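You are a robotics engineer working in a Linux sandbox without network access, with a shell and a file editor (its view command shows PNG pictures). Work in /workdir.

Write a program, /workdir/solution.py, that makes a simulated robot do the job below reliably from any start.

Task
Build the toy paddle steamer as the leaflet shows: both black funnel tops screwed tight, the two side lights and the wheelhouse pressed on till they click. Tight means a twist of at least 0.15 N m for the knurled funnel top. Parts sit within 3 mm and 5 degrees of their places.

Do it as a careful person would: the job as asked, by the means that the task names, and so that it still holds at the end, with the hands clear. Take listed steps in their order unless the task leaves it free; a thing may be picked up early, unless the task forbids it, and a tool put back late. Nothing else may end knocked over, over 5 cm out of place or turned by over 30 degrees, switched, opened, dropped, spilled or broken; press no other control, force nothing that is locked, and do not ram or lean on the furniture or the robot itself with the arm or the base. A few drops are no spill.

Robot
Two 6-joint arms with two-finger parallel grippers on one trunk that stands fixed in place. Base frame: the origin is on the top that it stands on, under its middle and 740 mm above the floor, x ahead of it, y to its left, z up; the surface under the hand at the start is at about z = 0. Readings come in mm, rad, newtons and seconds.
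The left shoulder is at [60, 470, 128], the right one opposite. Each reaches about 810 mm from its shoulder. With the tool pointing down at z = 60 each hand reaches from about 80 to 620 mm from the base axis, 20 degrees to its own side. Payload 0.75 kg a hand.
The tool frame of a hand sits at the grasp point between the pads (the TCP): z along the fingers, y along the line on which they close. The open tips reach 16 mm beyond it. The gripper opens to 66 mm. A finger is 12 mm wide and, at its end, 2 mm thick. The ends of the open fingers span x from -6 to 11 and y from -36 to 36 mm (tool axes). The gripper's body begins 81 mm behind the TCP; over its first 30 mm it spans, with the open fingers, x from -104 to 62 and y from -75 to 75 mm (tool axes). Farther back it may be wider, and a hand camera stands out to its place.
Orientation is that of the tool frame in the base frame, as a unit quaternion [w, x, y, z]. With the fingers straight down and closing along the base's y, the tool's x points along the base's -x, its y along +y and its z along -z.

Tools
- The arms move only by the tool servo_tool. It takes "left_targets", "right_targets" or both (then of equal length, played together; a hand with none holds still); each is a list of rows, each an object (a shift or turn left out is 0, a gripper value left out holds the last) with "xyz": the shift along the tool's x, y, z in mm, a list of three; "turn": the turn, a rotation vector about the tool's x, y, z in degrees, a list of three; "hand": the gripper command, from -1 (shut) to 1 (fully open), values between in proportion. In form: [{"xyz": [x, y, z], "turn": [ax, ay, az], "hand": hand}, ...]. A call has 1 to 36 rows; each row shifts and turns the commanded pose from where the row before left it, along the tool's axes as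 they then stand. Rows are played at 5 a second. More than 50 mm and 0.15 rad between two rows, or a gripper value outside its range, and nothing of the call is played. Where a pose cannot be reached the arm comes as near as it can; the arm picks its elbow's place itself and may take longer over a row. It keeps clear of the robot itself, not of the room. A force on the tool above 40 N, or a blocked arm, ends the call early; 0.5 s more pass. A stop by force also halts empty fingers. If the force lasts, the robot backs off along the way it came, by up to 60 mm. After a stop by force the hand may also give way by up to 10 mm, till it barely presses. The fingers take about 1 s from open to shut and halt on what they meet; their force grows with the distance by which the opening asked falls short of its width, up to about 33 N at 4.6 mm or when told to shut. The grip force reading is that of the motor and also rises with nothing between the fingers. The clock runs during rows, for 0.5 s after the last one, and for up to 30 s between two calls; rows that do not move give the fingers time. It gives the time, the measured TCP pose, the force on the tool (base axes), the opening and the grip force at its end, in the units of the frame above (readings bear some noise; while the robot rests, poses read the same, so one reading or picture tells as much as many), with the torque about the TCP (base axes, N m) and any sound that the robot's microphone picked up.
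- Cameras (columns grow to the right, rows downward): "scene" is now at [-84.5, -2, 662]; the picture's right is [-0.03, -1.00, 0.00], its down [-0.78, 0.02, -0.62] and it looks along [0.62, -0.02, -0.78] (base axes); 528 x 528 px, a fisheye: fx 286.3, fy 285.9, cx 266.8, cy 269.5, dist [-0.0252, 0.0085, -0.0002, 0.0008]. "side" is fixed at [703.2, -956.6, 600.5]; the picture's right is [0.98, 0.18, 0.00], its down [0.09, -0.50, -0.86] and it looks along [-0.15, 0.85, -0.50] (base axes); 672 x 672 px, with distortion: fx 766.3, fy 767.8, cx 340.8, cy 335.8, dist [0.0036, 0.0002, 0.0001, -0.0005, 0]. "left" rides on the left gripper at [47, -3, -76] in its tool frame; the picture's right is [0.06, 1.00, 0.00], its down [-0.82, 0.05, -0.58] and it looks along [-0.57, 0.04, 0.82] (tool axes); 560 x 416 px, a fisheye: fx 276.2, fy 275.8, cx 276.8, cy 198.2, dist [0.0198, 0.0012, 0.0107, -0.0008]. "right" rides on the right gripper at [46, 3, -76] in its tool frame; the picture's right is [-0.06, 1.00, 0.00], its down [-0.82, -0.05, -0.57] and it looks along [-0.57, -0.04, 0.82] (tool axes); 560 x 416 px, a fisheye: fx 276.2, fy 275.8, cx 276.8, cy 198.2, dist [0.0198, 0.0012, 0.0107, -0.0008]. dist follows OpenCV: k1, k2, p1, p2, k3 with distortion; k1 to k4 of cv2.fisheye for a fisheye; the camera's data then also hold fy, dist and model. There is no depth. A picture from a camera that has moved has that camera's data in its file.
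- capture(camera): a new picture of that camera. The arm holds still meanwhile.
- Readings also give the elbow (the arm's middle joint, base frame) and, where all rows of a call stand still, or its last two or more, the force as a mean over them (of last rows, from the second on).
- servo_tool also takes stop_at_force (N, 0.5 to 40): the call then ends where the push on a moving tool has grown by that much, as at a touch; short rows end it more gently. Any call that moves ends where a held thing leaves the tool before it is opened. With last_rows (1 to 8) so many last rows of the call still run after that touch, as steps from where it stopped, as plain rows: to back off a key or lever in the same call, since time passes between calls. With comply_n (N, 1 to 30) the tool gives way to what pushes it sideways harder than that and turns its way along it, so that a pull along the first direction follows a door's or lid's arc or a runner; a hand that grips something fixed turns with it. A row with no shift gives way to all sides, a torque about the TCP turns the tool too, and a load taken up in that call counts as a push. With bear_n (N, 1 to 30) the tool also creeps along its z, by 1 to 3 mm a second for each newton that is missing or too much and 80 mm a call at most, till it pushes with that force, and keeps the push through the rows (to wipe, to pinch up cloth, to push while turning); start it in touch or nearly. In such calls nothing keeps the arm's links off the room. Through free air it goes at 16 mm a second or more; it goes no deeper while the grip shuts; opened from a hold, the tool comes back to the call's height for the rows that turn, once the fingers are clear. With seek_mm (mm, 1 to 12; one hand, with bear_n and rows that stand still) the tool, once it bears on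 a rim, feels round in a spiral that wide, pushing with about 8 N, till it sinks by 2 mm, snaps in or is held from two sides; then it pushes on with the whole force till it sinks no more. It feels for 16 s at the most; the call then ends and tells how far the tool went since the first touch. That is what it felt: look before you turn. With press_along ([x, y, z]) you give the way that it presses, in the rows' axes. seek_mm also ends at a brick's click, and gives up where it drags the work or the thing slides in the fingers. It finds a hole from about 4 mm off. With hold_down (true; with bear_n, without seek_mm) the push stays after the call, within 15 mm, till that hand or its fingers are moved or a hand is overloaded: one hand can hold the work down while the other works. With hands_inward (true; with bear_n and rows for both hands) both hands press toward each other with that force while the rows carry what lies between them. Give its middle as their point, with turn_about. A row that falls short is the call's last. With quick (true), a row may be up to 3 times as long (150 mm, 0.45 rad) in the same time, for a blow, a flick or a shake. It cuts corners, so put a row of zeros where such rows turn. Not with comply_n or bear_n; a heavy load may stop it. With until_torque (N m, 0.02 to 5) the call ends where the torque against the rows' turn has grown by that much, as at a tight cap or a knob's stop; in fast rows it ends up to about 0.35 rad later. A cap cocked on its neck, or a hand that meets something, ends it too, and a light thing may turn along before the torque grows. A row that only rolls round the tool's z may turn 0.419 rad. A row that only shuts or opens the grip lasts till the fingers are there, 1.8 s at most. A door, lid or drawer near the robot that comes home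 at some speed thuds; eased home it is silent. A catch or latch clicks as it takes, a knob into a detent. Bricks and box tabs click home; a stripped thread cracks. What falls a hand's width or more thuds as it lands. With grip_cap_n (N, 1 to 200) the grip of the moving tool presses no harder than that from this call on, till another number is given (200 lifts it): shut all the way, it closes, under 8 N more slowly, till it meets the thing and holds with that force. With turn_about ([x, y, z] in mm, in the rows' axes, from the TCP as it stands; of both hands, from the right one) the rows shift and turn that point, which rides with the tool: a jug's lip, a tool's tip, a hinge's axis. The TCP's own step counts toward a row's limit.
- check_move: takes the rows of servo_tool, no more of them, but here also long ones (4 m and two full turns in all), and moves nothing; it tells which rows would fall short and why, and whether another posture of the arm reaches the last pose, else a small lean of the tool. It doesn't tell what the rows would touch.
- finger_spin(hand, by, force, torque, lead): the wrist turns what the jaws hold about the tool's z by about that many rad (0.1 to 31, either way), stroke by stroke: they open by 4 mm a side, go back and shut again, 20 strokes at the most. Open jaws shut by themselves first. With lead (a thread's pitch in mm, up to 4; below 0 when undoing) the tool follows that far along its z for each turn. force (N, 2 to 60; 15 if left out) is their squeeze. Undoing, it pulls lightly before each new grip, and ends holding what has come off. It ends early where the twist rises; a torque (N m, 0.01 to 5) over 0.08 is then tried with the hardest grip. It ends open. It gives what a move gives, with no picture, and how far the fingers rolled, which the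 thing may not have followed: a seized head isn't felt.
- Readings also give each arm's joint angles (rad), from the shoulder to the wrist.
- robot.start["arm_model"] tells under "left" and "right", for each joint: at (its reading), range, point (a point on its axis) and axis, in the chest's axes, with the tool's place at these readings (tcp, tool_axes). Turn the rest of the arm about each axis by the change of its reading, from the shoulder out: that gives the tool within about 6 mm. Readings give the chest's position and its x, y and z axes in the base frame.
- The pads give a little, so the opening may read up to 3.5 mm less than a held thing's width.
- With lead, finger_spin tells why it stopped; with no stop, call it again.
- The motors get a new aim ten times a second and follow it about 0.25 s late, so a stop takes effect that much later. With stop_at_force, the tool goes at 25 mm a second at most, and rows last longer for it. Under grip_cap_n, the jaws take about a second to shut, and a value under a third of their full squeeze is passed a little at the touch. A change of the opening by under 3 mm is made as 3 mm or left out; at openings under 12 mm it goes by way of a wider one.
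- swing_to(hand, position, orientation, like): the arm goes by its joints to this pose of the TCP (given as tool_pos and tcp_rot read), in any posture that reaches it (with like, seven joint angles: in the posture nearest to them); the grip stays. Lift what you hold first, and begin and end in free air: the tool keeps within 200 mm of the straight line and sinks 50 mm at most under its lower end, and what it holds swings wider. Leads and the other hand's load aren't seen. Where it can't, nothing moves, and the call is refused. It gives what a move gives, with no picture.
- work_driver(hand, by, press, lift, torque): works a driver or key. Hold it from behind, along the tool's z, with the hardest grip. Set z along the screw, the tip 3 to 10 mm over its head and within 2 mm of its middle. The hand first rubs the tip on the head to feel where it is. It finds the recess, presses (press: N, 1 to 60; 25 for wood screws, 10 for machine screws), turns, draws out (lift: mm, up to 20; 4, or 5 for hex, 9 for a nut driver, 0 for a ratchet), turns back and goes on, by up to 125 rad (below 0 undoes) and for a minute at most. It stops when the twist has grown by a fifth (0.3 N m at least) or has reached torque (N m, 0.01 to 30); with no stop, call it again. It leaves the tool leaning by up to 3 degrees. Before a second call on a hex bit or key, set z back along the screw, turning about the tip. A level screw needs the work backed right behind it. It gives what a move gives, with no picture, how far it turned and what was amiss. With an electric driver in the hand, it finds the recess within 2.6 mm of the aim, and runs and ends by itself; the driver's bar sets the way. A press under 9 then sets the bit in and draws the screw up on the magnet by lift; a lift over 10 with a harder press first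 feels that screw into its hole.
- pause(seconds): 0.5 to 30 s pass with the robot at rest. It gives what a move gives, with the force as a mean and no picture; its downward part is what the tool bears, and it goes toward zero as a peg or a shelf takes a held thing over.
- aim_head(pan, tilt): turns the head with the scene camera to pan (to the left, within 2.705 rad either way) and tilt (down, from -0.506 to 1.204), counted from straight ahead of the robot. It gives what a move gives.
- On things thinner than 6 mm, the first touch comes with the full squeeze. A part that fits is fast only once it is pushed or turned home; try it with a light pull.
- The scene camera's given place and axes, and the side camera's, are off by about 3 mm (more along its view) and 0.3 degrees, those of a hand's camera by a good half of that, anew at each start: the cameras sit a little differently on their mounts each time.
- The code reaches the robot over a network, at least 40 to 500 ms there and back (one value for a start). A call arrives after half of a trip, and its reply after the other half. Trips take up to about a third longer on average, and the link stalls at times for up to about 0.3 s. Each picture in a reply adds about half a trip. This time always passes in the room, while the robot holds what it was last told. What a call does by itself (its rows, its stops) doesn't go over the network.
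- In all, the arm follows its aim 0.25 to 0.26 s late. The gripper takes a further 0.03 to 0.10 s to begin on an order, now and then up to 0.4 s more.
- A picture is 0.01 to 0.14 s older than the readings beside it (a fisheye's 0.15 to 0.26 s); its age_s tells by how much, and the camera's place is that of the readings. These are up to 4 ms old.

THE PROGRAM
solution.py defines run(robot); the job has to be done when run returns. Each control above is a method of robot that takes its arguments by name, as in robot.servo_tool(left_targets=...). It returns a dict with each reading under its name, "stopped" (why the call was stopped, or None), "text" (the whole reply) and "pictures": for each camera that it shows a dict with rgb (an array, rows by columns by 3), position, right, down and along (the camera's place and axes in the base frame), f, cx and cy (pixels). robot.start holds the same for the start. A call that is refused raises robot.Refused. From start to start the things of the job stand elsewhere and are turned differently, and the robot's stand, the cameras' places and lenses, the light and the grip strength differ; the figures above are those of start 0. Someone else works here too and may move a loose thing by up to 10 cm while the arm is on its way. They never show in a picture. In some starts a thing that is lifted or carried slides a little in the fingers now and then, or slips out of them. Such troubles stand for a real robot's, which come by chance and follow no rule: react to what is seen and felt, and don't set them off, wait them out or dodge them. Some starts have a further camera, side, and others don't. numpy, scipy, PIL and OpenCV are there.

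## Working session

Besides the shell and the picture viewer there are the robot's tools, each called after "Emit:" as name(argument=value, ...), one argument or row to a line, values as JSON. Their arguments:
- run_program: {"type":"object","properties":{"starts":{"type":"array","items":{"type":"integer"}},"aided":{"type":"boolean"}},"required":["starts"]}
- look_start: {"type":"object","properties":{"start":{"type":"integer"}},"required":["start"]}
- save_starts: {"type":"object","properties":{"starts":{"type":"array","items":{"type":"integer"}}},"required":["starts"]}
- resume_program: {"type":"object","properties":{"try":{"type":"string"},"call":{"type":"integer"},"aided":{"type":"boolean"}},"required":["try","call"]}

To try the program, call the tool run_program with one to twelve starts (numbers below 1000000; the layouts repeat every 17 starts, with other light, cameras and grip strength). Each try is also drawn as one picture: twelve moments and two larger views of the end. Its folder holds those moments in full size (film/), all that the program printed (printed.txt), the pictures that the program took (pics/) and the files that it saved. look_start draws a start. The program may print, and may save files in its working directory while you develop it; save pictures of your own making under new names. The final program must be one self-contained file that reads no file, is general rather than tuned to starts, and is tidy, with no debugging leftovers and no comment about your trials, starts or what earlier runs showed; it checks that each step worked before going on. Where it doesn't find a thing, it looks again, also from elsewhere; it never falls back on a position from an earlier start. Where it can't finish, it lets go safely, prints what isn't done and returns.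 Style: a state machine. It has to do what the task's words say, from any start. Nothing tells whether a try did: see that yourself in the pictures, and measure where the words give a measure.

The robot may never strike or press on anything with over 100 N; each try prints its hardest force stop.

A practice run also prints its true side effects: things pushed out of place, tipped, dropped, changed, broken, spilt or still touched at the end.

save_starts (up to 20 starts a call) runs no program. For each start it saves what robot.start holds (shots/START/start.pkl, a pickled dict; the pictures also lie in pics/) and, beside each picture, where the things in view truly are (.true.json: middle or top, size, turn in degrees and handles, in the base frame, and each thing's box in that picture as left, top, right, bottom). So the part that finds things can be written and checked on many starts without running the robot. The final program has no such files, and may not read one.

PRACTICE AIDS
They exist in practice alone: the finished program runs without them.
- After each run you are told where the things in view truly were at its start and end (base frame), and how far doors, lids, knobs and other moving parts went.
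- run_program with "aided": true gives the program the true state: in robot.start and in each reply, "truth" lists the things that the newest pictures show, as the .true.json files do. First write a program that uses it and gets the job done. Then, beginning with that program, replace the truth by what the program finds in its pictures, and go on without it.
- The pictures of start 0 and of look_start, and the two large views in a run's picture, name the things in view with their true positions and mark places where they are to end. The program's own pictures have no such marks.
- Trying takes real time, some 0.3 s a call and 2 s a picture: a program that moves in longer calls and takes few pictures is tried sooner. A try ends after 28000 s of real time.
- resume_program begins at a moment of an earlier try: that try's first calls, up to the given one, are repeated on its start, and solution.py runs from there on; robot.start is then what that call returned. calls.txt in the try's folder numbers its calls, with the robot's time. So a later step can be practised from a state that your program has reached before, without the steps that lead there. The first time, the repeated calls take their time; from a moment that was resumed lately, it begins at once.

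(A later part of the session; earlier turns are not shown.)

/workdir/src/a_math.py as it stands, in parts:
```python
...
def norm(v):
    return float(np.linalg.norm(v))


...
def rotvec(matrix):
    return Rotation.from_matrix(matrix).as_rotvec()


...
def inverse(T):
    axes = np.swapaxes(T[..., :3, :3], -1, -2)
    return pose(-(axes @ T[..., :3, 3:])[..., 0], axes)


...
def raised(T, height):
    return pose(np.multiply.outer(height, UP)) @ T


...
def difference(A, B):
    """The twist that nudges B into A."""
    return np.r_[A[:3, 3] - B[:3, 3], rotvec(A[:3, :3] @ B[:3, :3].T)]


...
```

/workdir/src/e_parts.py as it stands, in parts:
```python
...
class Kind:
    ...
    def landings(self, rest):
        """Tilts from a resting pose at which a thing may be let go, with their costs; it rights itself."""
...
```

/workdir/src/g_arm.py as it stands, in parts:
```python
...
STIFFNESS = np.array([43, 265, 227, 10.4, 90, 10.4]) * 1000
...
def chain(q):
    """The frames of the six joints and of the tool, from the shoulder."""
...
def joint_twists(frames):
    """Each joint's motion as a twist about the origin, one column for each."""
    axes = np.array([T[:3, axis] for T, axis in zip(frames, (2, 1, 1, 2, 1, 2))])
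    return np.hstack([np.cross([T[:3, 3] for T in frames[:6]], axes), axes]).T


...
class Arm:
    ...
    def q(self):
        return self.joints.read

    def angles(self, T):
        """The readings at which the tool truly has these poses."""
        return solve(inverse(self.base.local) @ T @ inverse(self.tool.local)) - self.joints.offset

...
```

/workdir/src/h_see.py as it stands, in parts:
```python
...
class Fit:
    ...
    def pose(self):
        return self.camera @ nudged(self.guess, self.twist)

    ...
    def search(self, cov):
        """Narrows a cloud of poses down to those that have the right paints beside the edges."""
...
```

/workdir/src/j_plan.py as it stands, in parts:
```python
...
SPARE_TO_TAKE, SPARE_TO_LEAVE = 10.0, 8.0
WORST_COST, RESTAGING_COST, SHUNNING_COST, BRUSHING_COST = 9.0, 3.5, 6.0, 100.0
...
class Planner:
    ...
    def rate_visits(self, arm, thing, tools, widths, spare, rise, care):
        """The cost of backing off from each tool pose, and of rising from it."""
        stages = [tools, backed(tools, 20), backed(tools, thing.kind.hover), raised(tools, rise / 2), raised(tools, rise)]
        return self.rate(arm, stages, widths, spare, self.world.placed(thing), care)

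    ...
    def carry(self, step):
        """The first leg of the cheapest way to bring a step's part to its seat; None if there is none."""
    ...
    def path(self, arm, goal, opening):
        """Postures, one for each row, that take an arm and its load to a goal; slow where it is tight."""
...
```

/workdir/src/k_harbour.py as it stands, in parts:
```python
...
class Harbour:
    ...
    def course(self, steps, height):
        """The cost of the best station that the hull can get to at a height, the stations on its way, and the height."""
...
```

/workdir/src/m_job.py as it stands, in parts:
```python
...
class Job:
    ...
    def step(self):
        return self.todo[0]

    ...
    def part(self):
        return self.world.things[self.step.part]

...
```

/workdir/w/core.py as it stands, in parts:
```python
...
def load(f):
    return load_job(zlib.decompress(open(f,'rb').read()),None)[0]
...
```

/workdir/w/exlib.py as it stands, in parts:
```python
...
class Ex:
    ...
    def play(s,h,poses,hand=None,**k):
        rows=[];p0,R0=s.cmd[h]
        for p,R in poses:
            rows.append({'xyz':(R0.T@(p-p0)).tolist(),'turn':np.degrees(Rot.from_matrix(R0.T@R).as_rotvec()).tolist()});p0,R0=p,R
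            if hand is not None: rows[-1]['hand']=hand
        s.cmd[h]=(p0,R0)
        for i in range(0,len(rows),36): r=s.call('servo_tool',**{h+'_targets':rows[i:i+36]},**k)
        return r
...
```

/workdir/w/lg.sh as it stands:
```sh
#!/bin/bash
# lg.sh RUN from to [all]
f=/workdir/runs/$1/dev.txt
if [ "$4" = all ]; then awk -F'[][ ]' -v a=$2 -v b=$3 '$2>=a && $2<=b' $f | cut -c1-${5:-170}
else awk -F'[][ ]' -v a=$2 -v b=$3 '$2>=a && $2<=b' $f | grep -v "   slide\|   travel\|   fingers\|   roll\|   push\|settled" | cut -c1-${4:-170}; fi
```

View /workdir/w/t.png

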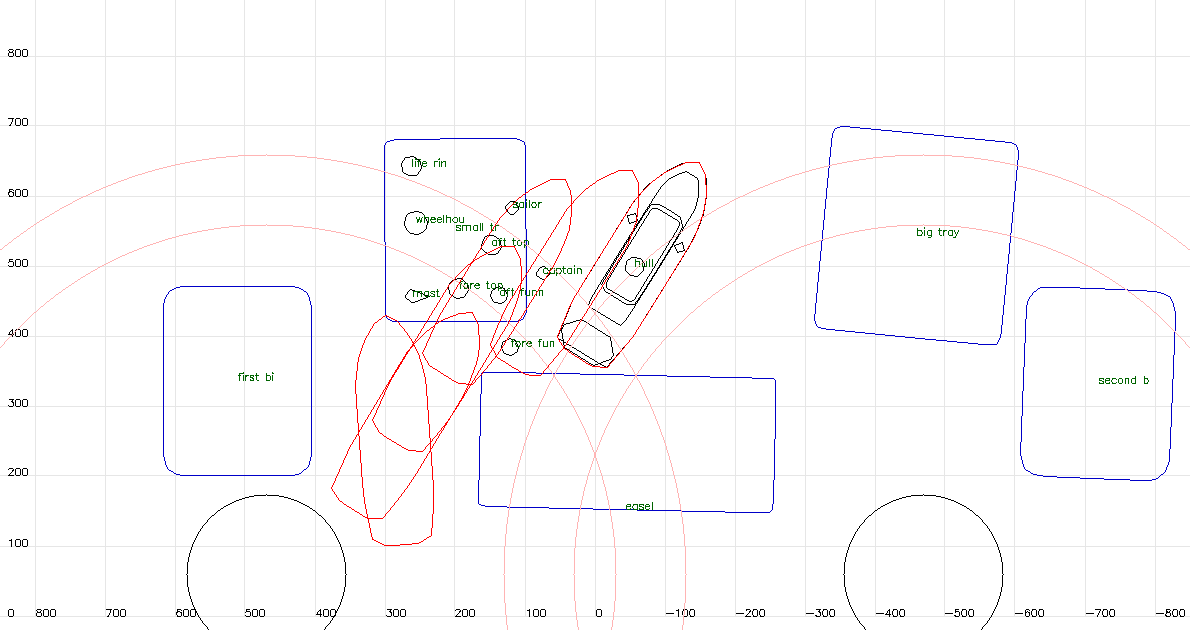

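```bash
cd /workdir/w; cat > t56.py <<'EOF'
from core import *
import re
def bound(q):
    fr=chain(q); J=joint_twists([pose(-fr[6][:3,3])@F for F in fr])
    A=np.linalg.inv(J.T)[:3]*play(q)*STIFFNESS
    s=np.array(np.meshgrid(*[(-1,1)]*6)).reshape(6,-1)
    return np.linalg.norm(A@s,axis=0).max()
out=[]
for run in sorted(glob.glob('../runs/02[79]_start*')+glob.glob('../runs/03[0-9]_start*')):
    if not os.path.exists(run+'/dev.txt'): continue
    log=open(run+'/dev.txt').read()
    for f in sorted(glob.glob(run+'/s*_tow.pkl')):
        try: job=load(f)
        except Exception as e: continue
        n=int(f.split('/s')[-1][:4])
        seg=re.search(r'\[%d \d+\] TOW.*?\] (CHOOSE|$)'%n,log,re.S)
        seg=seg.group(0) if seg else ''
        stop='passed its limit' in seg
        sb=re.findall(r'SETBACK (.{20})',seg)
        arm=job.carry.arm
        try: q=arm.angles(job.course@job.carry.grip)
        except Exception as e: continue
        b=np.array([bound(x) for x in q])
        reach=np.linalg.norm(chain(q)[6][:,:2,3],axis=1)
        out.append((b.max(),'%s %4d %-5s %-12s H%2.0f bound first %3.0f max %3.0f q3min %.2f reach %3.0f %s %s'%(run[8:],n,arm.name,job.step.part,job.course[0,2,3],b[0],b.max(),q[:,2].min(),reach.max(),'STOP' if stop else '',sb)))
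for b,s in sorted(out)[::-1][:60]: print(s)
print(len(out))
EOF
python t56.py
```

```text
039_start84  861 left  fore funnel  H60 bound first  31 max  99 q3min 0.51 reach 732 STOP ['stopped in row 20 (l']
039_start84  653 left  aft funnel   H60 bound first  98 max  98 q3min 0.49 reach 664 STOP ['stopped in row 2 (le']
027_start64  429 left  aft funnel   H60 bound first  85 max  85 q3min 0.51 reach 694 STOP ['stopped in row 3 (le']
027_start64  489 left  fore funnel  H60 bound first  52 max  77 q3min 0.54 reach 678 STOP ['stopped in row 6 (le']
032_start81  462 left  aft funnel   H60 bound first  46 max  76 q3min 0.54 reach 651  []
027_start64  443 left  aft funnel   H60 bound first  61 max  75 q3min 0.55 reach 685 STOP ['stopped in row 2 (le']
039_start84  672 right aft funnel   H16 bound first  34 max  74 q3min 0.56 reach 638  []
039_start69  676 left  aft funnel   H60 bound first  36 max  71 q3min 0.56 reach 603  []
032_start81  405 left  aft funnel   H60 bound first  67 max  70 q3min 0.53 reach 735 STOP ['stopped in row 4 (le']
027_start64  414 left  aft funnel   H60 bound first  57 max  66 q3min 0.60 reach 702 STOP ['stopped in row 4 (le']
039_start61  504 left  aft funnel   H60 bound first  36 max  65 q3min 0.57 reach 606  []
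039_start84  733 left  aft funnel   H60 bound first  54 max  63 q3min 0.70 reach 732 STOP ['stopped in row 5 (le']
039_start84  880 left  fore funnel  H60 bound first  63 max  63 q3min 0.69 reach 715 STOP ['stopped in row 2 (le']
027_start64  400 left  aft funnel   H60 bound first  63 max  63 q3min 0.65 reach 705 STOP ['stopped in row 3 (le']
032_start81  441 left  aft funnel   H60 bound first  34 max  58 q3min 0.68 reach 649  []
032_start52  461 left  aft funnel   H60 bound first  29 max  58 q3min 0.63 reach 598  []
032_start72   35 right boiler       H16 bound first  57 max  57 q3min 0.67 reach 631  []
039_start66   32 left  boiler       H16 bound first  57 max  57 q3min 0.68 reach 632  []
039_start61   35 left  boiler       H16 bound first  56 max  56 q3min 0.72 reach 673  []
027_start44   53 left  boiler       H16 bound first  56 max  56 q3min 0.72 reach 672  []
039_start63   53 right boiler       H16 bound first  45 max  55 q3min 0.70 reach 647  []
039_start84  899 left  fore funnel  H60 bound first  43 max  55 q3min 0.76 reach 721  ['the thing is not whe']
027_start50   39 right boiler       H16 bound first  55 max  55 q3min 0.70 reach 637  []
032_start67   99 right boiler       H16 bound first  55 max  55 q3min 0.70 reach 636  []
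039_start63   72 left  boiler       H16 bound first  44 max  55 q3min 0.70 reach 671  []
032_start72  352 left  aft funnel   H60 bound first  54 max  54 q3min 0.68 reach 614  []
027_start54   61 left  boiler       H16 bound first  54 max  54 q3min 0.74 reach 683  []
032_start71   41 left  boiler       H16 bound first  54 max  54 q3min 0.75 reach 684  []
039_start84   29 right boiler       H16 bound first  54 max  54 q3min 0.71 reach 636  []
039_start75   35 right boiler       H16 bound first  54 max  54 q3min 0.69 reach 613  []
027_start50  537 left  aft funnel   H60 bound first  53 max  53 q3min 0.75 reach 679  []
039_start62   41 right boiler       H16 bound first  46 max  53 q3min 0.67 reach 648  []
039_start69   49 right boiler       H16 bound first  49 max  53 q3min 0.73 reach 647  []
027_start64  504 left  fore funnel  H60 bound first  41 max  52 q3min 0.70 reach 664  []
039_start68  502 left  aft funnel   H60 bound first  29 max  52 q3min 0.69 reach 597  []
027_start40   41 left  boiler       H16 bound first  52 max  52 q3min 0.74 reach 656  []
027_start45   41 right boiler       H16 bound first  45 max  52 q3min 0.68 reach 648  []
027_start58  441 left  aft top      H60 bound first  52 max  52 q3min 0.65 reach 600  []
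027_start46   58 left  boiler       H16 bound first  51 max  51 q3min 0.73 reach 669  []
032_start51  375 left  aft funnel   H60 bound first  28 max  51 q3min 0.70 reach 596  []
032_start52   44 right boiler       H16 bound first  47 max  50 q3min 0.75 reach 645  []
027_start46   42 right boiler       H16 bound first  46 max  49 q3min 0.77 reach 648  []
039_start84  902 left  fore funnel  H60 bound first  48 max  48 q3min 0.84 reach 709 STOP ['stopped in row 4 (le']
039_start84  819 right fore funnel  H16 bound first  48 max  48 q3min 0.79 reach 656  []
036_start5   59 right green light  H16 bound first  44 max  48 q3min 0.73 reach 652  []
032_start59  390 left  aft funnel   H60 bound first  47 max  47 q3min 0.75 reach 617  []
039_start84  693 right aft funnel   H60 bound first  23 max  47 q3min 0.76 reach 607  []
027_start36  408 left  aft funnel   H60 bound first  46 max  46 q3min 0.78 reach 629  []
027_start44  395 right aft funnel   H60 bound first  39 max  46 q3min 0.75 reach 633  []
027_start55   56 right boiler       H16 bound first  44 max  44 q3min 0.82 reach 631  []
039_start76  331 right red light    H16 bound first  25 max  43 q3min 0.78 reach 582  []
039_start76  528 left  aft funnel   H60 bound first  43 max  43 q3min 0.79 reach 589  ['the hand has landed ']
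032_start57   35 left  boiler       H16 bound first  43 max  43 q3min 0.87 reach 656  []
039_start74   29 left  boiler       H16 bound first  42 max  42 q3min 0.88 reach 656  []
039_start84  839 right fore funnel  H60 bound first  24 max  42 q3min 0.82 reach 597  []
039_start68   32 right boiler       H16 bound first  42 max  42 q3min 0.87 reach 643  []
032_start48   32 right boiler       H16 bound first  41 max  41 q3min 0.80 reach 585  []
027_start55  443 left  aft funnel   H60 bound first  41 max  41 q3min 0.83 reach 597  []
039_start65   32 right boiler       H16 bound first  41 max  41 q3min 0.81 reach 584  []
032_start59   44 left  boiler       H16 bound first  40 max  40 q3min 0.86 reach 615  []
121
```

```bash
cd /workdir/w; ./lg.sh 039_start84 95 420 190 | grep -v "look v\|course\|peek" | cut -c1-190 | head -150
```

```text
[98 165]   hold h 21.9 -> 22.5 moved [ 0.2 -0.1  0.1  0.   0.6  0.3]
[98 165] INSERT paddle wheel try 1.0 h 22.5 [ 499.4 -214.9  -31. ]
[101 172]   hold h 47.5 -> 45.1 moved [ 0.8  0.   1.7  0.  -0.3  0. ]
[104 174]   hold h 36.3 -> 35.5 moved [ 0.1  0.   0.4 -0.  -0.1 -0. ]
[114 184]   hold h 0.8 -> 0.2 moved [ 0.1 -0.1  0.3  0.   0.6  0.2]
[114 184]   lower from 30.0 to 0.0 True h 0.2 xy [0.  0.7]
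[114 184] RELEASE paddle wheel try 1.0 h 0.2 [ 499.1 -215.   -30.9]
[117 188] VERIFY paddle wheel try 1.0 h 0.0 [ 499.1 -215.   -30.9]
[119 189]   seated True [0.7 1.  2. ] 0.5
[119 189] TICK_OFF paddle wheel try 1.0 h 2.0 [ 499.5 -215.2  -31. ]
[119 189] CHOOSE green light try 0.0 h -21.3 [ 499.5 -215.2  -31. ]
[119 189] INSPECT green light try 1.0 h -21.3 [ 499.5 -215.2  -31. ]
[123 200]   plan green light left cost 11.1 lean 25 griptilt 70 w 16.0 at [608. 193.  23.] stop (array([410., -40.,   0.]), array([0., 0., 1.])) 8.6s
[123 200] TAKE green light try 1.0 h -21.2 [ 499.4 -215.2  -30.9]
[137 225]   hold h -3.0 -> -1.7 moved [-0.1  0.   0.1  0.5 -0.5 -1.4]
[137 225] SET_DOWN green light try 1.0 h -1.7 [ 499.8 -214.9  -31. ]
[140 232]   hold h 1.2 -> 1.3 moved [-0.1 -0.   0.1  0.  -0.  -0. ]
[148 240] CHOOSE green light try 1.0 h -25.2 [ 500.3 -215.4  -31. ]
[148 240] INSPECT green light try 2.0 h -25.2 [ 500.3 -215.4  -31. ]
[151 248]   plan green light left cost 8.6 lean 19 griptilt 70 w 16.0 at [342. 229.  19.] stop (array([410., -40.,   0.]), array([0., 0., 1.])) 7.5s
[151 248] TAKE green light try 2.0 h -25.2 [ 499.9 -215.2  -31. ]
[164 269]   hold h -3.4 -> -2.9 moved [-0.7  0.2 -0.  -0.2 -1.   0.3]
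[164 269] SET_DOWN green light try 2.0 h -2.9 [ 499.9 -215.1  -31. ]
[167 271]   hold h 2.0 -> 2.3 moved [-0.2  0.1  0.4 -0.  -0.1  0.1]
[174 280] CHOOSE green light try 2.0 h -25.2 [ 499.6 -215.1  -31. ]
[174 280] INSPECT green light try 3.0 h -25.2 [ 499.6 -215.1  -31. ]
[177 289]   plan green light left cost 8.6 lean 20 griptilt 70 w 16.0 at [343. 228.  19.] stop (array([410., -40.,   0.]), array([0., 0., 1.])) 8.5s
[177 289] TAKE green light try 3.0 h -25.4 [ 499.5 -215.3  -31. ]
[189 312]   hold h -4.4 -> -3.6 moved [-0.5  0.1 -0.   0.   0.4 -0.1]
[189 312] SET_DOWN green light try 3.0 h -3.6 [ 499.5 -215.2  -31. ]
[192 314]   hold h -2.9 -> -2.9 moved [-0.2  0.   0.3 -0.  -1.2  0. ]
[200 323] CHOOSE green light try 3.0 h -25.2 [ 499.6 -214.8  -31. ]
[200 323] INSPECT green light try 4.0 h -25.2 [ 499.6 -214.8  -31. ]
[203 332]   plan green light left cost 11.6 lean 20 griptilt 70 w 16.0 at [342. 227.  19.] stop (array([410., -40.,   0.]), array([0., 0., 1.])) 8.4s
[203 332] TAKE green light try 4.0 h -25.4 [ 499.4 -214.9  -31. ]
[213 353]   hold h -3.6 -> -2.5 moved [-0.7  0.  -0.   0.2 -1.5 -0.8]
[213 353] SET_DOWN green light try 4.0 h -2.5 [ 499.4 -214.9  -31. ]
[216 356]   hold h 1.7 -> 2.0 moved [-0.2  0.1  0.3  0.  -0.4  0. ]
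[223 363] CHOOSE green light try 4.0 h -25.2 [ 499.7 -214.7  -31. ]
[223 363] INSPECT green light try 5.0 h -25.2 [ 499.7 -214.7  -31. ]
[226 372]   plan green light left cost 14.2 lean 19 griptilt 70 w 16.0 at [340. 227.  19.] stop (array([410., -40.,   0.]), array([0., 0., 1.])) 8.4s
[226 372] TAKE green light try 5.0 h -25.2 [ 499.8 -214.7  -31. ]
[237 393]   hold h -4.2 -> -3.5 moved [-0.3  0.1  0.1  0.   1.1 -0. ]
[237 393] SET_DOWN green light try 5.0 h -3.5 [ 499.8 -214.7  -31. ]
[240 402]   hold h 1.2 -> 1.5 moved [-0.3  0.1  0.2 -0.1 -1.9  0.2]
[247 409] CHOOSE green light try 5.0 h -25.2 [ 500.3 -214.8  -31. ]
[247 409] INSPECT green light try 6.0 h -25.2 [ 500.3 -214.8  -31. ]
[250 419]   plan green light left cost 15.0 lean 40 griptilt 50 w 16.0 at [430.  15.  20.] stop (array([410., -40.,   0.]), array([0., 0., 1.])) 7.5s
[250 419] TAKE green light try 6.0 h -24.9 [ 500.4 -214.3  -30.8]
[262 440]   hold h -2.0 -> -1.1 moved [-0.9  0.1 -0.5 -0.1 -0.  -0.1]
[262 440] SET_DOWN green light try 6.0 h -1.1 [ 500.2 -214.1  -30.8]
[265 445]   hold h 6.5 -> 5.2 moved [-0.1  0.2 -0.  -0.3 -0.5 -0.4]
[272 452] CHOOSE green light try 6.0 h -25.2 [ 499.7 -213.8  -30.8]
[272 452] INSPECT green light try 7.0 h -25.2 [ 499.7 -213.8  -30.8]
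[276 465]   FLIPPED green light
[276 465]   plan green light right cost 15.3 lean 40 griptilt 50 w 16.0 at [432. -37.  20.] stop (array([410., -40.,   0.]), array([0., 0., 1.])) 7.3s
[276 465] TAKE green light try 7.0 h -25.3 [ 499.8 -213.5  -30.8]
[286 484]   hold h -1.4 -> -1.0 moved [ 0.7 -0.   0.5 -0.   0.  -0. ]
[286 484] SET_DOWN green light try 7.0 h -1.0 [ 499.8 -213.5  -30.7]
[289 487]   hold h 2.1 -> 2.1 moved [ 0.1 -0.   0.1  0.   0.6  0. ]
[296 495] CHOOSE green light try 7.0 h -25.5 [ 499.6 -213.4  -30.7]
[296 495] INSPECT green light try 8.0 h -25.5 [ 499.6 -213.4  -30.7]
[300 509]   FLIPPED green light
[300 509]   plan green light left cost 18.0 lean 40 griptilt 50 w 16.0 at [432.  -3.  20.] stop (array([410., -40.,   0.]), array([0., 0., 1.])) 7.3s
[300 509] TAKE green light try 8.0 h -25.4 [ 499.5 -213.5  -30.8]
[311 528]   hold h -3.4 -> -2.1 moved [-0.9  0.  -0.6  0.3  1.2  0.3]
[311 528] SET_DOWN green light try 8.0 h -2.1 [ 499.4 -213.4  -30.8]
[314 536]   hold h -4.7 -> -3.8 moved [ 0.2 -0.  -0.2  0.   0.8  0.1]
[321 544] CHOOSE green light try 8.0 h -33.3 [ 499.1 -213.5  -30.8]
[321 544] INSPECT green light try 9.0 h -33.3 [ 499.1 -213.5  -30.8]
[325 557]   plan green light right cost 7.6 lean 30 griptilt 30 w 16.0 at [429.  -3.  22.] stop None 7.3s
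[325 557] TAKE green light try 9.0 h -33.6 [ 499.1 -213.4  -30.7]
[334 575]   hold h -9.8 -> -9.0 moved [-0.2  0.1  0.  -0.2  0.2  0.1]
[334 575] INSERT green light try 9.0 h -9.0 [ 499.1 -213.4  -30.7]
[337 581]   hold h 23.7 -> 21.9 moved [ 0.2  0.   0.4  0.1  0.4 -0.1]
[342 586]   hold h 6.9 -> 6.1 moved [ 0.   0.   0.2  0.1  0.7 -0.1]
[342 586]   lower from 9.0 to 6.0 True h 6.1 xy [1.1 0.7]
[342 586] PRESS green light try 9.0 h 6.1 [ 499.1 -213.3  -30.7]
[349 593]    !! servo_tool None ['heard: snap']
[350 594] RELEASE green light try 9.0 h -1.4 [ 499.1 -213.3  -30.7]
[353 598] VERIFY green light try 9.0 h 0.0 [ 499.1 -213.3  -30.7]
[355 599] TICK_OFF green light try 9.0 h -0.0 [ 497.9 -213.9  -31.1]
[355 599] CHOOSE red light try 0.0 h -21.6 [ 497.9 -213.9  -31.1]
[355 599] INSPECT red light try 1.0 h -21.6 [ 497.9 -213.9  -31.1]
[359 610]   FLIPPED red light
[359 610]   plan red light left cost 21.5 lean 50 griptilt 140 w 16.0 at [633. 126.  22.] stop (array([430.,   0.,   8.]), array([-0., -1.,  0.])) 7.9s
[359 610] TAKE red light try 1.0 h -21.3 [ 497.7 -213.9  -31.1]
[373 633]   hold h 3.4 -> 4.1 moved [-0.5  0.2 -0.3  0.  -0.3  0. ]
[373 633] SET_DOWN red light try 1.0 h 4.1 [ 497.4 -213.8  -31.1]
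[376 640]   hold h 3.4 -> 2.6 moved [-0.1  0.  -0.1  0.   0.5  0. ]
[384 648] CHOOSE red light try 1.0 h -25.3 [ 497.  -213.8  -31.1]
[384 648] INSPECT red light try 2.0 h -25.3 [ 497.  -213.8  -31.1]
[388 662]   plan red light right cost 10.7 lean 39 griptilt 50 w 16.0 at [431. -16.  20.] stop (array([410., -40.,   0.]), array([0., 0., 1.])) 7.3s
[388 662] TAKE red light try 2.0 h -25.3 [ 497.  -213.7  -31. ]
[398 681]   hold h -0.4 -> 0.7 moved [-0.4  0.1 -0.3  0.1  0.5  0.1]
[398 681] SET_DOWN red light try 2.0 h 0.7 [ 497.  -213.7  -31. ]
[401 689]   hold h -1.6 -> -1.5 moved [ 0.4  0.   0.  -0.   0.5 -0. ]
[408 697] CHOOSE red light try 2.0 h -33.2 [ 496.7 -213.7  -31.1]
[408 697] INSPECT red light try 3.0 h -33.2 [ 496.7 -213.7  -31.1]
[412 710]   plan red light right cost 3.4 lean 19 griptilt 20 w 16.0 at [413. -47.  21.] stop None 0.2s
[412 710] TAKE red light try 3.0 h -33.1 [ 496.7 -213.7  -31.1]
```

```bash
cd /workdir/w; cat > t57.py <<'EOF'
from core import *
import sys
for f in sys.argv[1:]:
    job=load(f);w=job.world;p=job.planner;arm=job.arm;part=job.part
    stops = [(stop, 2 * RESTAGING_COST) for stop in p.stops(part)]+[(job.carry.stop,0)]
    goals=[(stop, tilt, cost + extra) for stop, cost in stops for tilt, extra in part.kind.landings(stop)]
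    options = [(T @ same, tilt, cost) for T, tilt, cost in goals for same in part.kind.same]
    poses, tilts, c0 = map(np.array, zip(*options))
    tools=poses @ tilts @ inverse(part.local)
    c=c0+p.rate_visits(arm, part, tools, arm.width, SPARE_TO_LEAVE, 25, 0)
    print(f,'restless',p.restless,'grip vs local',difference(inverse(part.local),job.carry.grip))
    for k in list(np.argsort(c)[:6])+list(np.flatnonzero(c0<7)[np.argsort(c[c0<7])[:4]]):
        q=arm.angles(raised(tools[k],25))
        print(poses[k][:3,3].round(),poses[k][:3,2].round(1),'tilt %.0f'%np.degrees(norm(rotvec(tilts[k][:3,:3]))),'c0 %.1f c %.1f'%(c0[k],c[k]),q,'path',p.path(arm,q,arm.width) is not None)
EOF
python t57.py ../runs/039_start84/s0137_set_down.pkl ../runs/039_start84/s0164_set_down.pkl ../runs/039_start84/s0237_set_down.pkl ../runs/039_start84/s0262_set_down.pkl; sed -n 1,110p ../src/e_parts.py
```

```text
../runs/039_start84/s0137_set_down.pkl restless 0 grip vs local [ 0.07  1.14 -0.9   0.01 -0.03 -0.01]
[330. 240.   8.] [ 0.7 -0.7  0. ] tilt 0 c0 7.5 c 8.1 [-0.72  0.44  1.63  0.01  1.43  0.09] path True
[350. 240.   8.] [-0. -1.  0.] tilt 0 c0 7.5 c 8.4 [-0.75  0.52  1.51  0.09  1.53  0.88] path True
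[350. 220.   8.] [0. 1. 0.] tilt 0 c0 7.5 c 8.6 [-0.52  0.13  2.11 -0.48  0.75 -1.73] path True
[410.   0.   8.] [0.7 0.7 0. ] tilt 0 c0 7.5 c 8.6 [-0.78  0.72  1.15 -0.44  1.03 -1.3 ] path True
[410. -40.   8.] [0.7 0.7 0. ] tilt 0 c0 7.5 c 8.7 [-0.83  0.85  0.92 -0.41  1.11 -1.4 ] path True
[430.   0.   8.] [0. 1. 0.] tilt 0 c0 7.5 c 8.7 [-0.8   0.73  1.11 -0.3   1.03 -2.23] path True
[410. -40.   0.] [0. 0. 1.] tilt 0 c0 0.0 c inf [-0.67  0.86  1.3  -1.47  1.03  2.08] path True
[410. -40.   0.] [0. 0. 1.] tilt 0 c0 0.0 c inf [-0.73  0.74  1.55 -1.77  0.78  2.26] path True
[410. -40.   0.] [0. 0. 1.] tilt 0 c0 0.0 c inf [-0.81  0.66  1.71 -2.23  0.58  2.54] path True
[410. -40.   0.] [0. 0. 1.] tilt 0 c0 0.0 c inf [-0.93  0.63  1.79 -2.9   0.47  2.99] path True
../runs/039_start84/s0164_set_down.pkl restless 0 grip vs local [-0.33 -1.03 -1.08  0.02  0.   -0.  ]
[330. 240.   8.] [ 0.7 -0.7  0. ] tilt 0 c0 7.5 c 8.3 [-0.72  0.44  1.63  0.02  1.42  0.06] path True
[330. 240.   8.] [0.7 0.7 0. ] tilt 0 c0 7.5 c 8.5 [-0.47  0.24  1.95 -0.4   1.09 -1.05] path True
[350. 220.   8.] [0. 1. 0.] tilt 0 c0 7.5 c 8.7 [-0.51  0.14  2.11 -0.47  0.76 -1.77] path True
[430.   0.   8.] [0. 1. 0.] tilt 0 c0 7.5 c 8.9 [-0.81  0.73  1.12 -0.29  1.03 -2.26] path True
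[430. -40.   8.] [0. 1. 0.] tilt 0 c0 7.5 c 8.9 [-0.86  0.86  0.87 -0.27  1.13 -2.35] path True
[410.   0.   8.] [0.7 0.7 0. ] tilt 0 c0 7.5 c 9.1 [-0.78  0.97  0.67 -0.37  1.5  -1.55] path True
[410. -40.   0.] [0. 0. 1.] tilt 0 c0 0.0 c inf [-0.68  0.86  1.3  -1.47  1.03  2.05] path True
[410. -40.   0.] [0. 0. 1.] tilt 0 c0 0.0 c inf [-0.73  0.74  1.55 -1.77  0.79  2.22] path True
[410. -40.   0.] [0. 0. 1.] tilt 0 c0 0.0 c inf [-0.82  0.66  1.71 -2.23  0.59  2.5 ] path True
[410. -40.   0.] [0. 0. 1.] tilt 0 c0 0.0 c inf [-0.93  0.63  1.79 -2.89  0.48  2.95] path True
../runs/039_start84/s0237_set_down.pkl restless 2 grip vs local [ 0.06  0.54 -0.82 -0.01  0.01 -0.  ]
[430.   0.   8.] [0. 1. 0.] tilt 0 c0 7.5 c 9.4 [-0.81  0.74  1.08 -0.27  1.07 -2.29] path True
[350. 220.   8.] [0. 1. 0.] tilt 0 c0 7.5 c 9.5 [-0.53  0.14  2.09 -0.42  0.77 -1.82] path True
[330. 240.   8.] [ 0.7 -0.7  0. ] tilt 0 c0 7.5 c 9.9 [-0.72  0.42  1.66  0.02  1.39  0.05] path True
[430. -40.   8.] [0. 1. 0.] tilt 0 c0 7.5 c 9.9 [-0.86  0.88  0.82 -0.24  1.17 -2.37] path True
[330. 240.   8.] [0.7 0.7 0. ] tilt 0 c0 7.5 c 10.0 [-0.49  0.23  1.95 -0.37  1.07 -1.08] path True
[410. -40.   8.] [0.7 0.7 0. ] tilt 0 c0 7.5 c 10.0 [-0.85  0.84  0.92 -0.36  1.11 -1.47] path True
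[410. -40.   0.] [0. 0. 1.] tilt 0 c0 0.0 c inf [-0.67  0.86  1.31 -1.5   1.04  2.08] path True
[410. -40.   0.] [0. 0. 1.] tilt 0 c0 0.0 c inf [-0.73  0.74  1.56 -1.82  0.8   2.27] path True
[410. -40.   0.] [0. 0. 1.] tilt 0 c0 0.0 c inf [-0.82  0.67  1.73 -2.28  0.62  2.55] path True
[410. -40.   0.] [0. 0. 1.] tilt 0 c0 0.0 c inf [-0.93  0.63  1.8  -2.92  0.52  2.98] path True
../runs/039_start84/s0262_set_down.pkl restless 3 grip vs local [-0.12 -0.77 -1.37  0.01  0.01  0.  ]
[430. -40.   8.] [0. 1. 0.] tilt 0 c0 7.5 c 11.1 [-0.78  0.73  1.24 -0.72  0.75  1.21] path True
[430.   0.   8.] [0. 1. 0.] tilt 0 c0 7.5 c 12.3 [-0.73  0.64  1.4  -0.79  0.73  1.34] path True
[350. 220.   8.] [0. 1. 0.] tilt 0 c0 7.5 c 12.6 [-0.36  0.15  2.24 -1.05  0.76  2.  ] path True
[350. 240.   0.] [0. 0. 1.] tilt 20 c0 7.8 c 15.2 [-1.06  0.12  2.38  1.36  0.71  1.37] path False
[350. 240.   0.] [0. 0. 1.] tilt 20 c0 7.8 c 16.7 [-0.97  0.04  2.5   1.69  0.51  1.32] path True
[350. 240.   0.] [0. 0. 1.] tilt 20 c0 7.8 c 18.7 [-0.81 -0.02  2.58  2.29  0.3   1.04] path True
[410. -40.   0.] [0. 0. 1.] tilt 0 c0 0.0 c inf [-0.73  0.8   1.19 -0.99  0.94 -1.52] path True
[410. -40.   0.] [0. 0. 1.] tilt 0 c0 0.0 c inf [-0.78  0.69  1.41 -1.09  0.65 -1.58] path True
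[410. -40.   0.] [0. 0. 1.] tilt 0 c0 0.0 c inf [-0.85  0.62  1.55 -1.16  0.37 -1.71] path True
[410. -40.   0.] [0. 0. 1.] tilt 0 c0 0.0 c inf [-0.94  0.58  1.61 -0.85  0.1  -2.23] path False


# ---------------------------------------------------------------------------
# The toy's parts (x toward the bow, z up), how they rest and how to hold them
# ---------------------------------------------------------------------------

DOWN = turn(1, np.pi)
SPINS = turn(2, rad(np.arange(0, 360, 15)))
HALF_TURNS = turn(2, np.array([0, np.pi]))
NO_TURN = np.eye(4)[None]
PAD_MIDDLE = 3.0


class Kind:
    """A sort of thing: its shape, the patches of paint that give it away, and its grips.

    A patch is {paint: (x, z, area)}. A pinch is (x, z, width, dislike); depth is how far
    along the fingers it lies. A thing without spins is round, and with a length it can also
    be held end to end. Rough is how far the shape may be from the real one.
    """

    def __init__(self, shape, patches, pinches=(), depth=13, spins=None, rests=(), rough=0.15, length=0,
                 across=PAD_MIDDLE, hover=45.0):
        self.shape, self.patches, self.rough, self.hover = shape, patches, rough, hover
        self.large = bool(shape.radius > 65)
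        self.round = spins is None and bool(pinches)
        self.same = SPINS if self.round else NO_TURN
        self.rests = [raised(T, -apply(T, shape.points)[:, 2].min()) for T in rests or [np.eye(4)]]
        self.probes = shape.points[np.unique(shape.points // 9, axis=0, return_index=True)[1]]
        if pinches:
            spins = NO_TURN if spins is None else spins
            tilts = rad(np.arange(-140, 141, 10) if self.round else np.arange(-60, 61, 10))
            pinch, spin, tilt = grid(np.arange(len(pinches)), np.arange(len(spins)), tilts)
            x, z, self.widths, self.dislikes = np.array(pinches, float)[pinch].T
            self.grips = pose(np.c_[x, 0 * x, z]) @ spins[spin] @ turn(1, -tilt) @ DOWN
            if length:
                ends = pose((0, 0, length / 2)) @ turn(0, np.array([1, -1]) * np.pi / 2) @ DOWN
                self.grips = np.concatenate([self.grips, ends])
                self.widths, self.dislikes = np.r_[self.widths, length, length], np.r_[self.dislikes, 1, 1]
            self.grips = self.grips @ pose((-across, 0, -depth))

    def landings(self, rest):
        """Tilts from a resting pose at which a thing may be let go, with their costs; it rights itself."""
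        if not self.round or rest[2, 2] < 0.5:
            return [(UPRIGHT, 0.5 * self.round)]
        radius = self.shape.high[0]
        angle = min(0.35, 0.55 * np.arctan2(radius, self.shape.centre[2]))
        return [(UPRIGHT, 0)] + [(raised(turn(1, side * angle), radius * np.sin(angle)), 0.8) for side in (-1, 1)]


UPRIGHT, LYING, INVERTED = np.eye(4), turn(1, np.pi / 2), turn(1, np.pi)
ROD_X, ROD_TOP, TRAY_FLOOR = 28, 134.5, 4
ROD_HOLES = [(-ROD_X, 0, 4.9, HOLE), (ROD_X, 0, 4.9, HOLE)]
BOILER_HOLE = (0, 0, 14.7, HOLE)


def hull_shape():
    plan = np.array(mirrored([(-88, 50), (75, 50), (95, 48), (117, 42.7), (140, 33.1), (156, 23.3),
                              (165, 16.3), (174.8, 0)]))
    inset = np.c_[np.where(plan[:, 0] > 150, 1, -1 * (plan[:, 0] < 0)), np.sign(plan[:, 1])]
    solids = [prism(plan, 20.4, 33, BLUE, BOILER_HOLE, (57, 40, 9.3, RED), (57, -40, 9.3, GREEN)),
              prism(plan - inset, 0, 30, RED)]
    for side in (-1, 1):
        fork = (side * 28.4, side * 41.3)
        solids += [box((-144, -88), fork, (6.5, 24.5), RED), box((-144, -134.5), fork, (24.5, 37), RED),
                   box((-123, -88), fork, (24.5, 32.5), RED), rod(3.1, 33, 42, STEEL, 57, side * 40),
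                   Lathe([(0, 33, STEEL), (4.55, 33, STEEL), (4.55, 123, STEEL), (4, 124, STEEL),
                          (4, ROD_TOP - 1, STEEL), (3, ROD_TOP, STEEL), (0, ROD_TOP, STEEL)], side * ROD_X, 0, 3)]
    return Shape(*solids)


def deck_shape():
    plan = mirrored([(-82.2, 29.2), (110, 29.2), (124, 27.9), (135, 23.8), (147, 16.6), (154, 9.8), (158.8, 0)])
    socket = Lathe([(0, 8, TAN), (7.6, 8, TAN), (7.6, 27.4, TAN), (4.3, 27.4, TAN), (0, 27.4, HOLE)], 139.3)
    return Shape(prism(plan, 0, 8, TAN, BOILER_HOLE, *ROD_HOLES), socket,
                 rod(3, 8, 15.7, TAN, -69), rod(3, 8, 15.7, TAN, 108))


def tray_shape(x, y, *fittings):
    walls = [box((12 - x, x - 12), (side * y, side * (y - 3)), (1, 13.1), TEAL, spacing=7) for side in (-1, 1)]
    walls += [box((side * x, side * (x - 3)), (12 - y, y - 12), (1, 13.1), TEAL, spacing=7) for side in (-1, 1)]
    corner = np.array([x, y]) - [(0, 12), (3, 12), (3.5, 3.5), (12, 3), (12, 0)]
    walls += [prism(corner * sides, 1, 13.1, TEAL, spacing=7) for sides in mirrored([(-1, 1), (1, 1)])]
    return Shape(prism(rounded(-x, x, y, 12), 0, TRAY_FLOOR, TEAL, spacing=7), *walls, *fittings)


def lathe(*profile, spacing=2.0):
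    return Shape(Lathe(profile, spacing=spacing))


def flat_pinches(places, middle, z, width):
    return [(x, z, width, ((x - middle) / 45) ** 2) for x in places]


def light_kind(paint):
    shape = lathe((0, 0, HOLE), (3.5, 0, HOLE), (7.9, 0, paint), (7.9, 15, paint), (5.8, 21.7, paint),
                  (0, 22.8, paint), spacing=1.5)
    return Kind(shape, {paint: (0, 11, 300)}, [(0, 10, 16, 0)], rests=[UPRIGHT, LYING], length=22.8)


def figure_kind(paint, cap):
    shape = lathe((0, 0, paint), (9.25, 0, paint), (9.25, 14.4, paint), (7.2, 24, paint), (8, 26.5, SKIN),
                  (8, 32, SKIN), (8.4, 32.1, WHITE), (cap, 37.5, WHITE), (0, 37.5, WHITE))
    return Kind(shape, {paint: (0, 11, 280)}, [(0, 13, 18.5, 0), (0, 33, 16.5, 1.5)], rests=[UPRIGHT, LYING])


def mast_shape():
    pole = Lathe([(0, 0, PALE), (4, 0, PALE), (4, 46, PALE), (9, 46, BLUE), (9, 57.8, BLUE),
                  (4, 57.8, BLUE), (4, 99, PALE), (3, 100, PALE), (0, 100, PALE)])
    flag = [(x, y, z) for x, z in ((-3, 77), (-3, 96), (-25, 85.5), (-25, 86.5)) for y in (-0.7, 0.7)]
```

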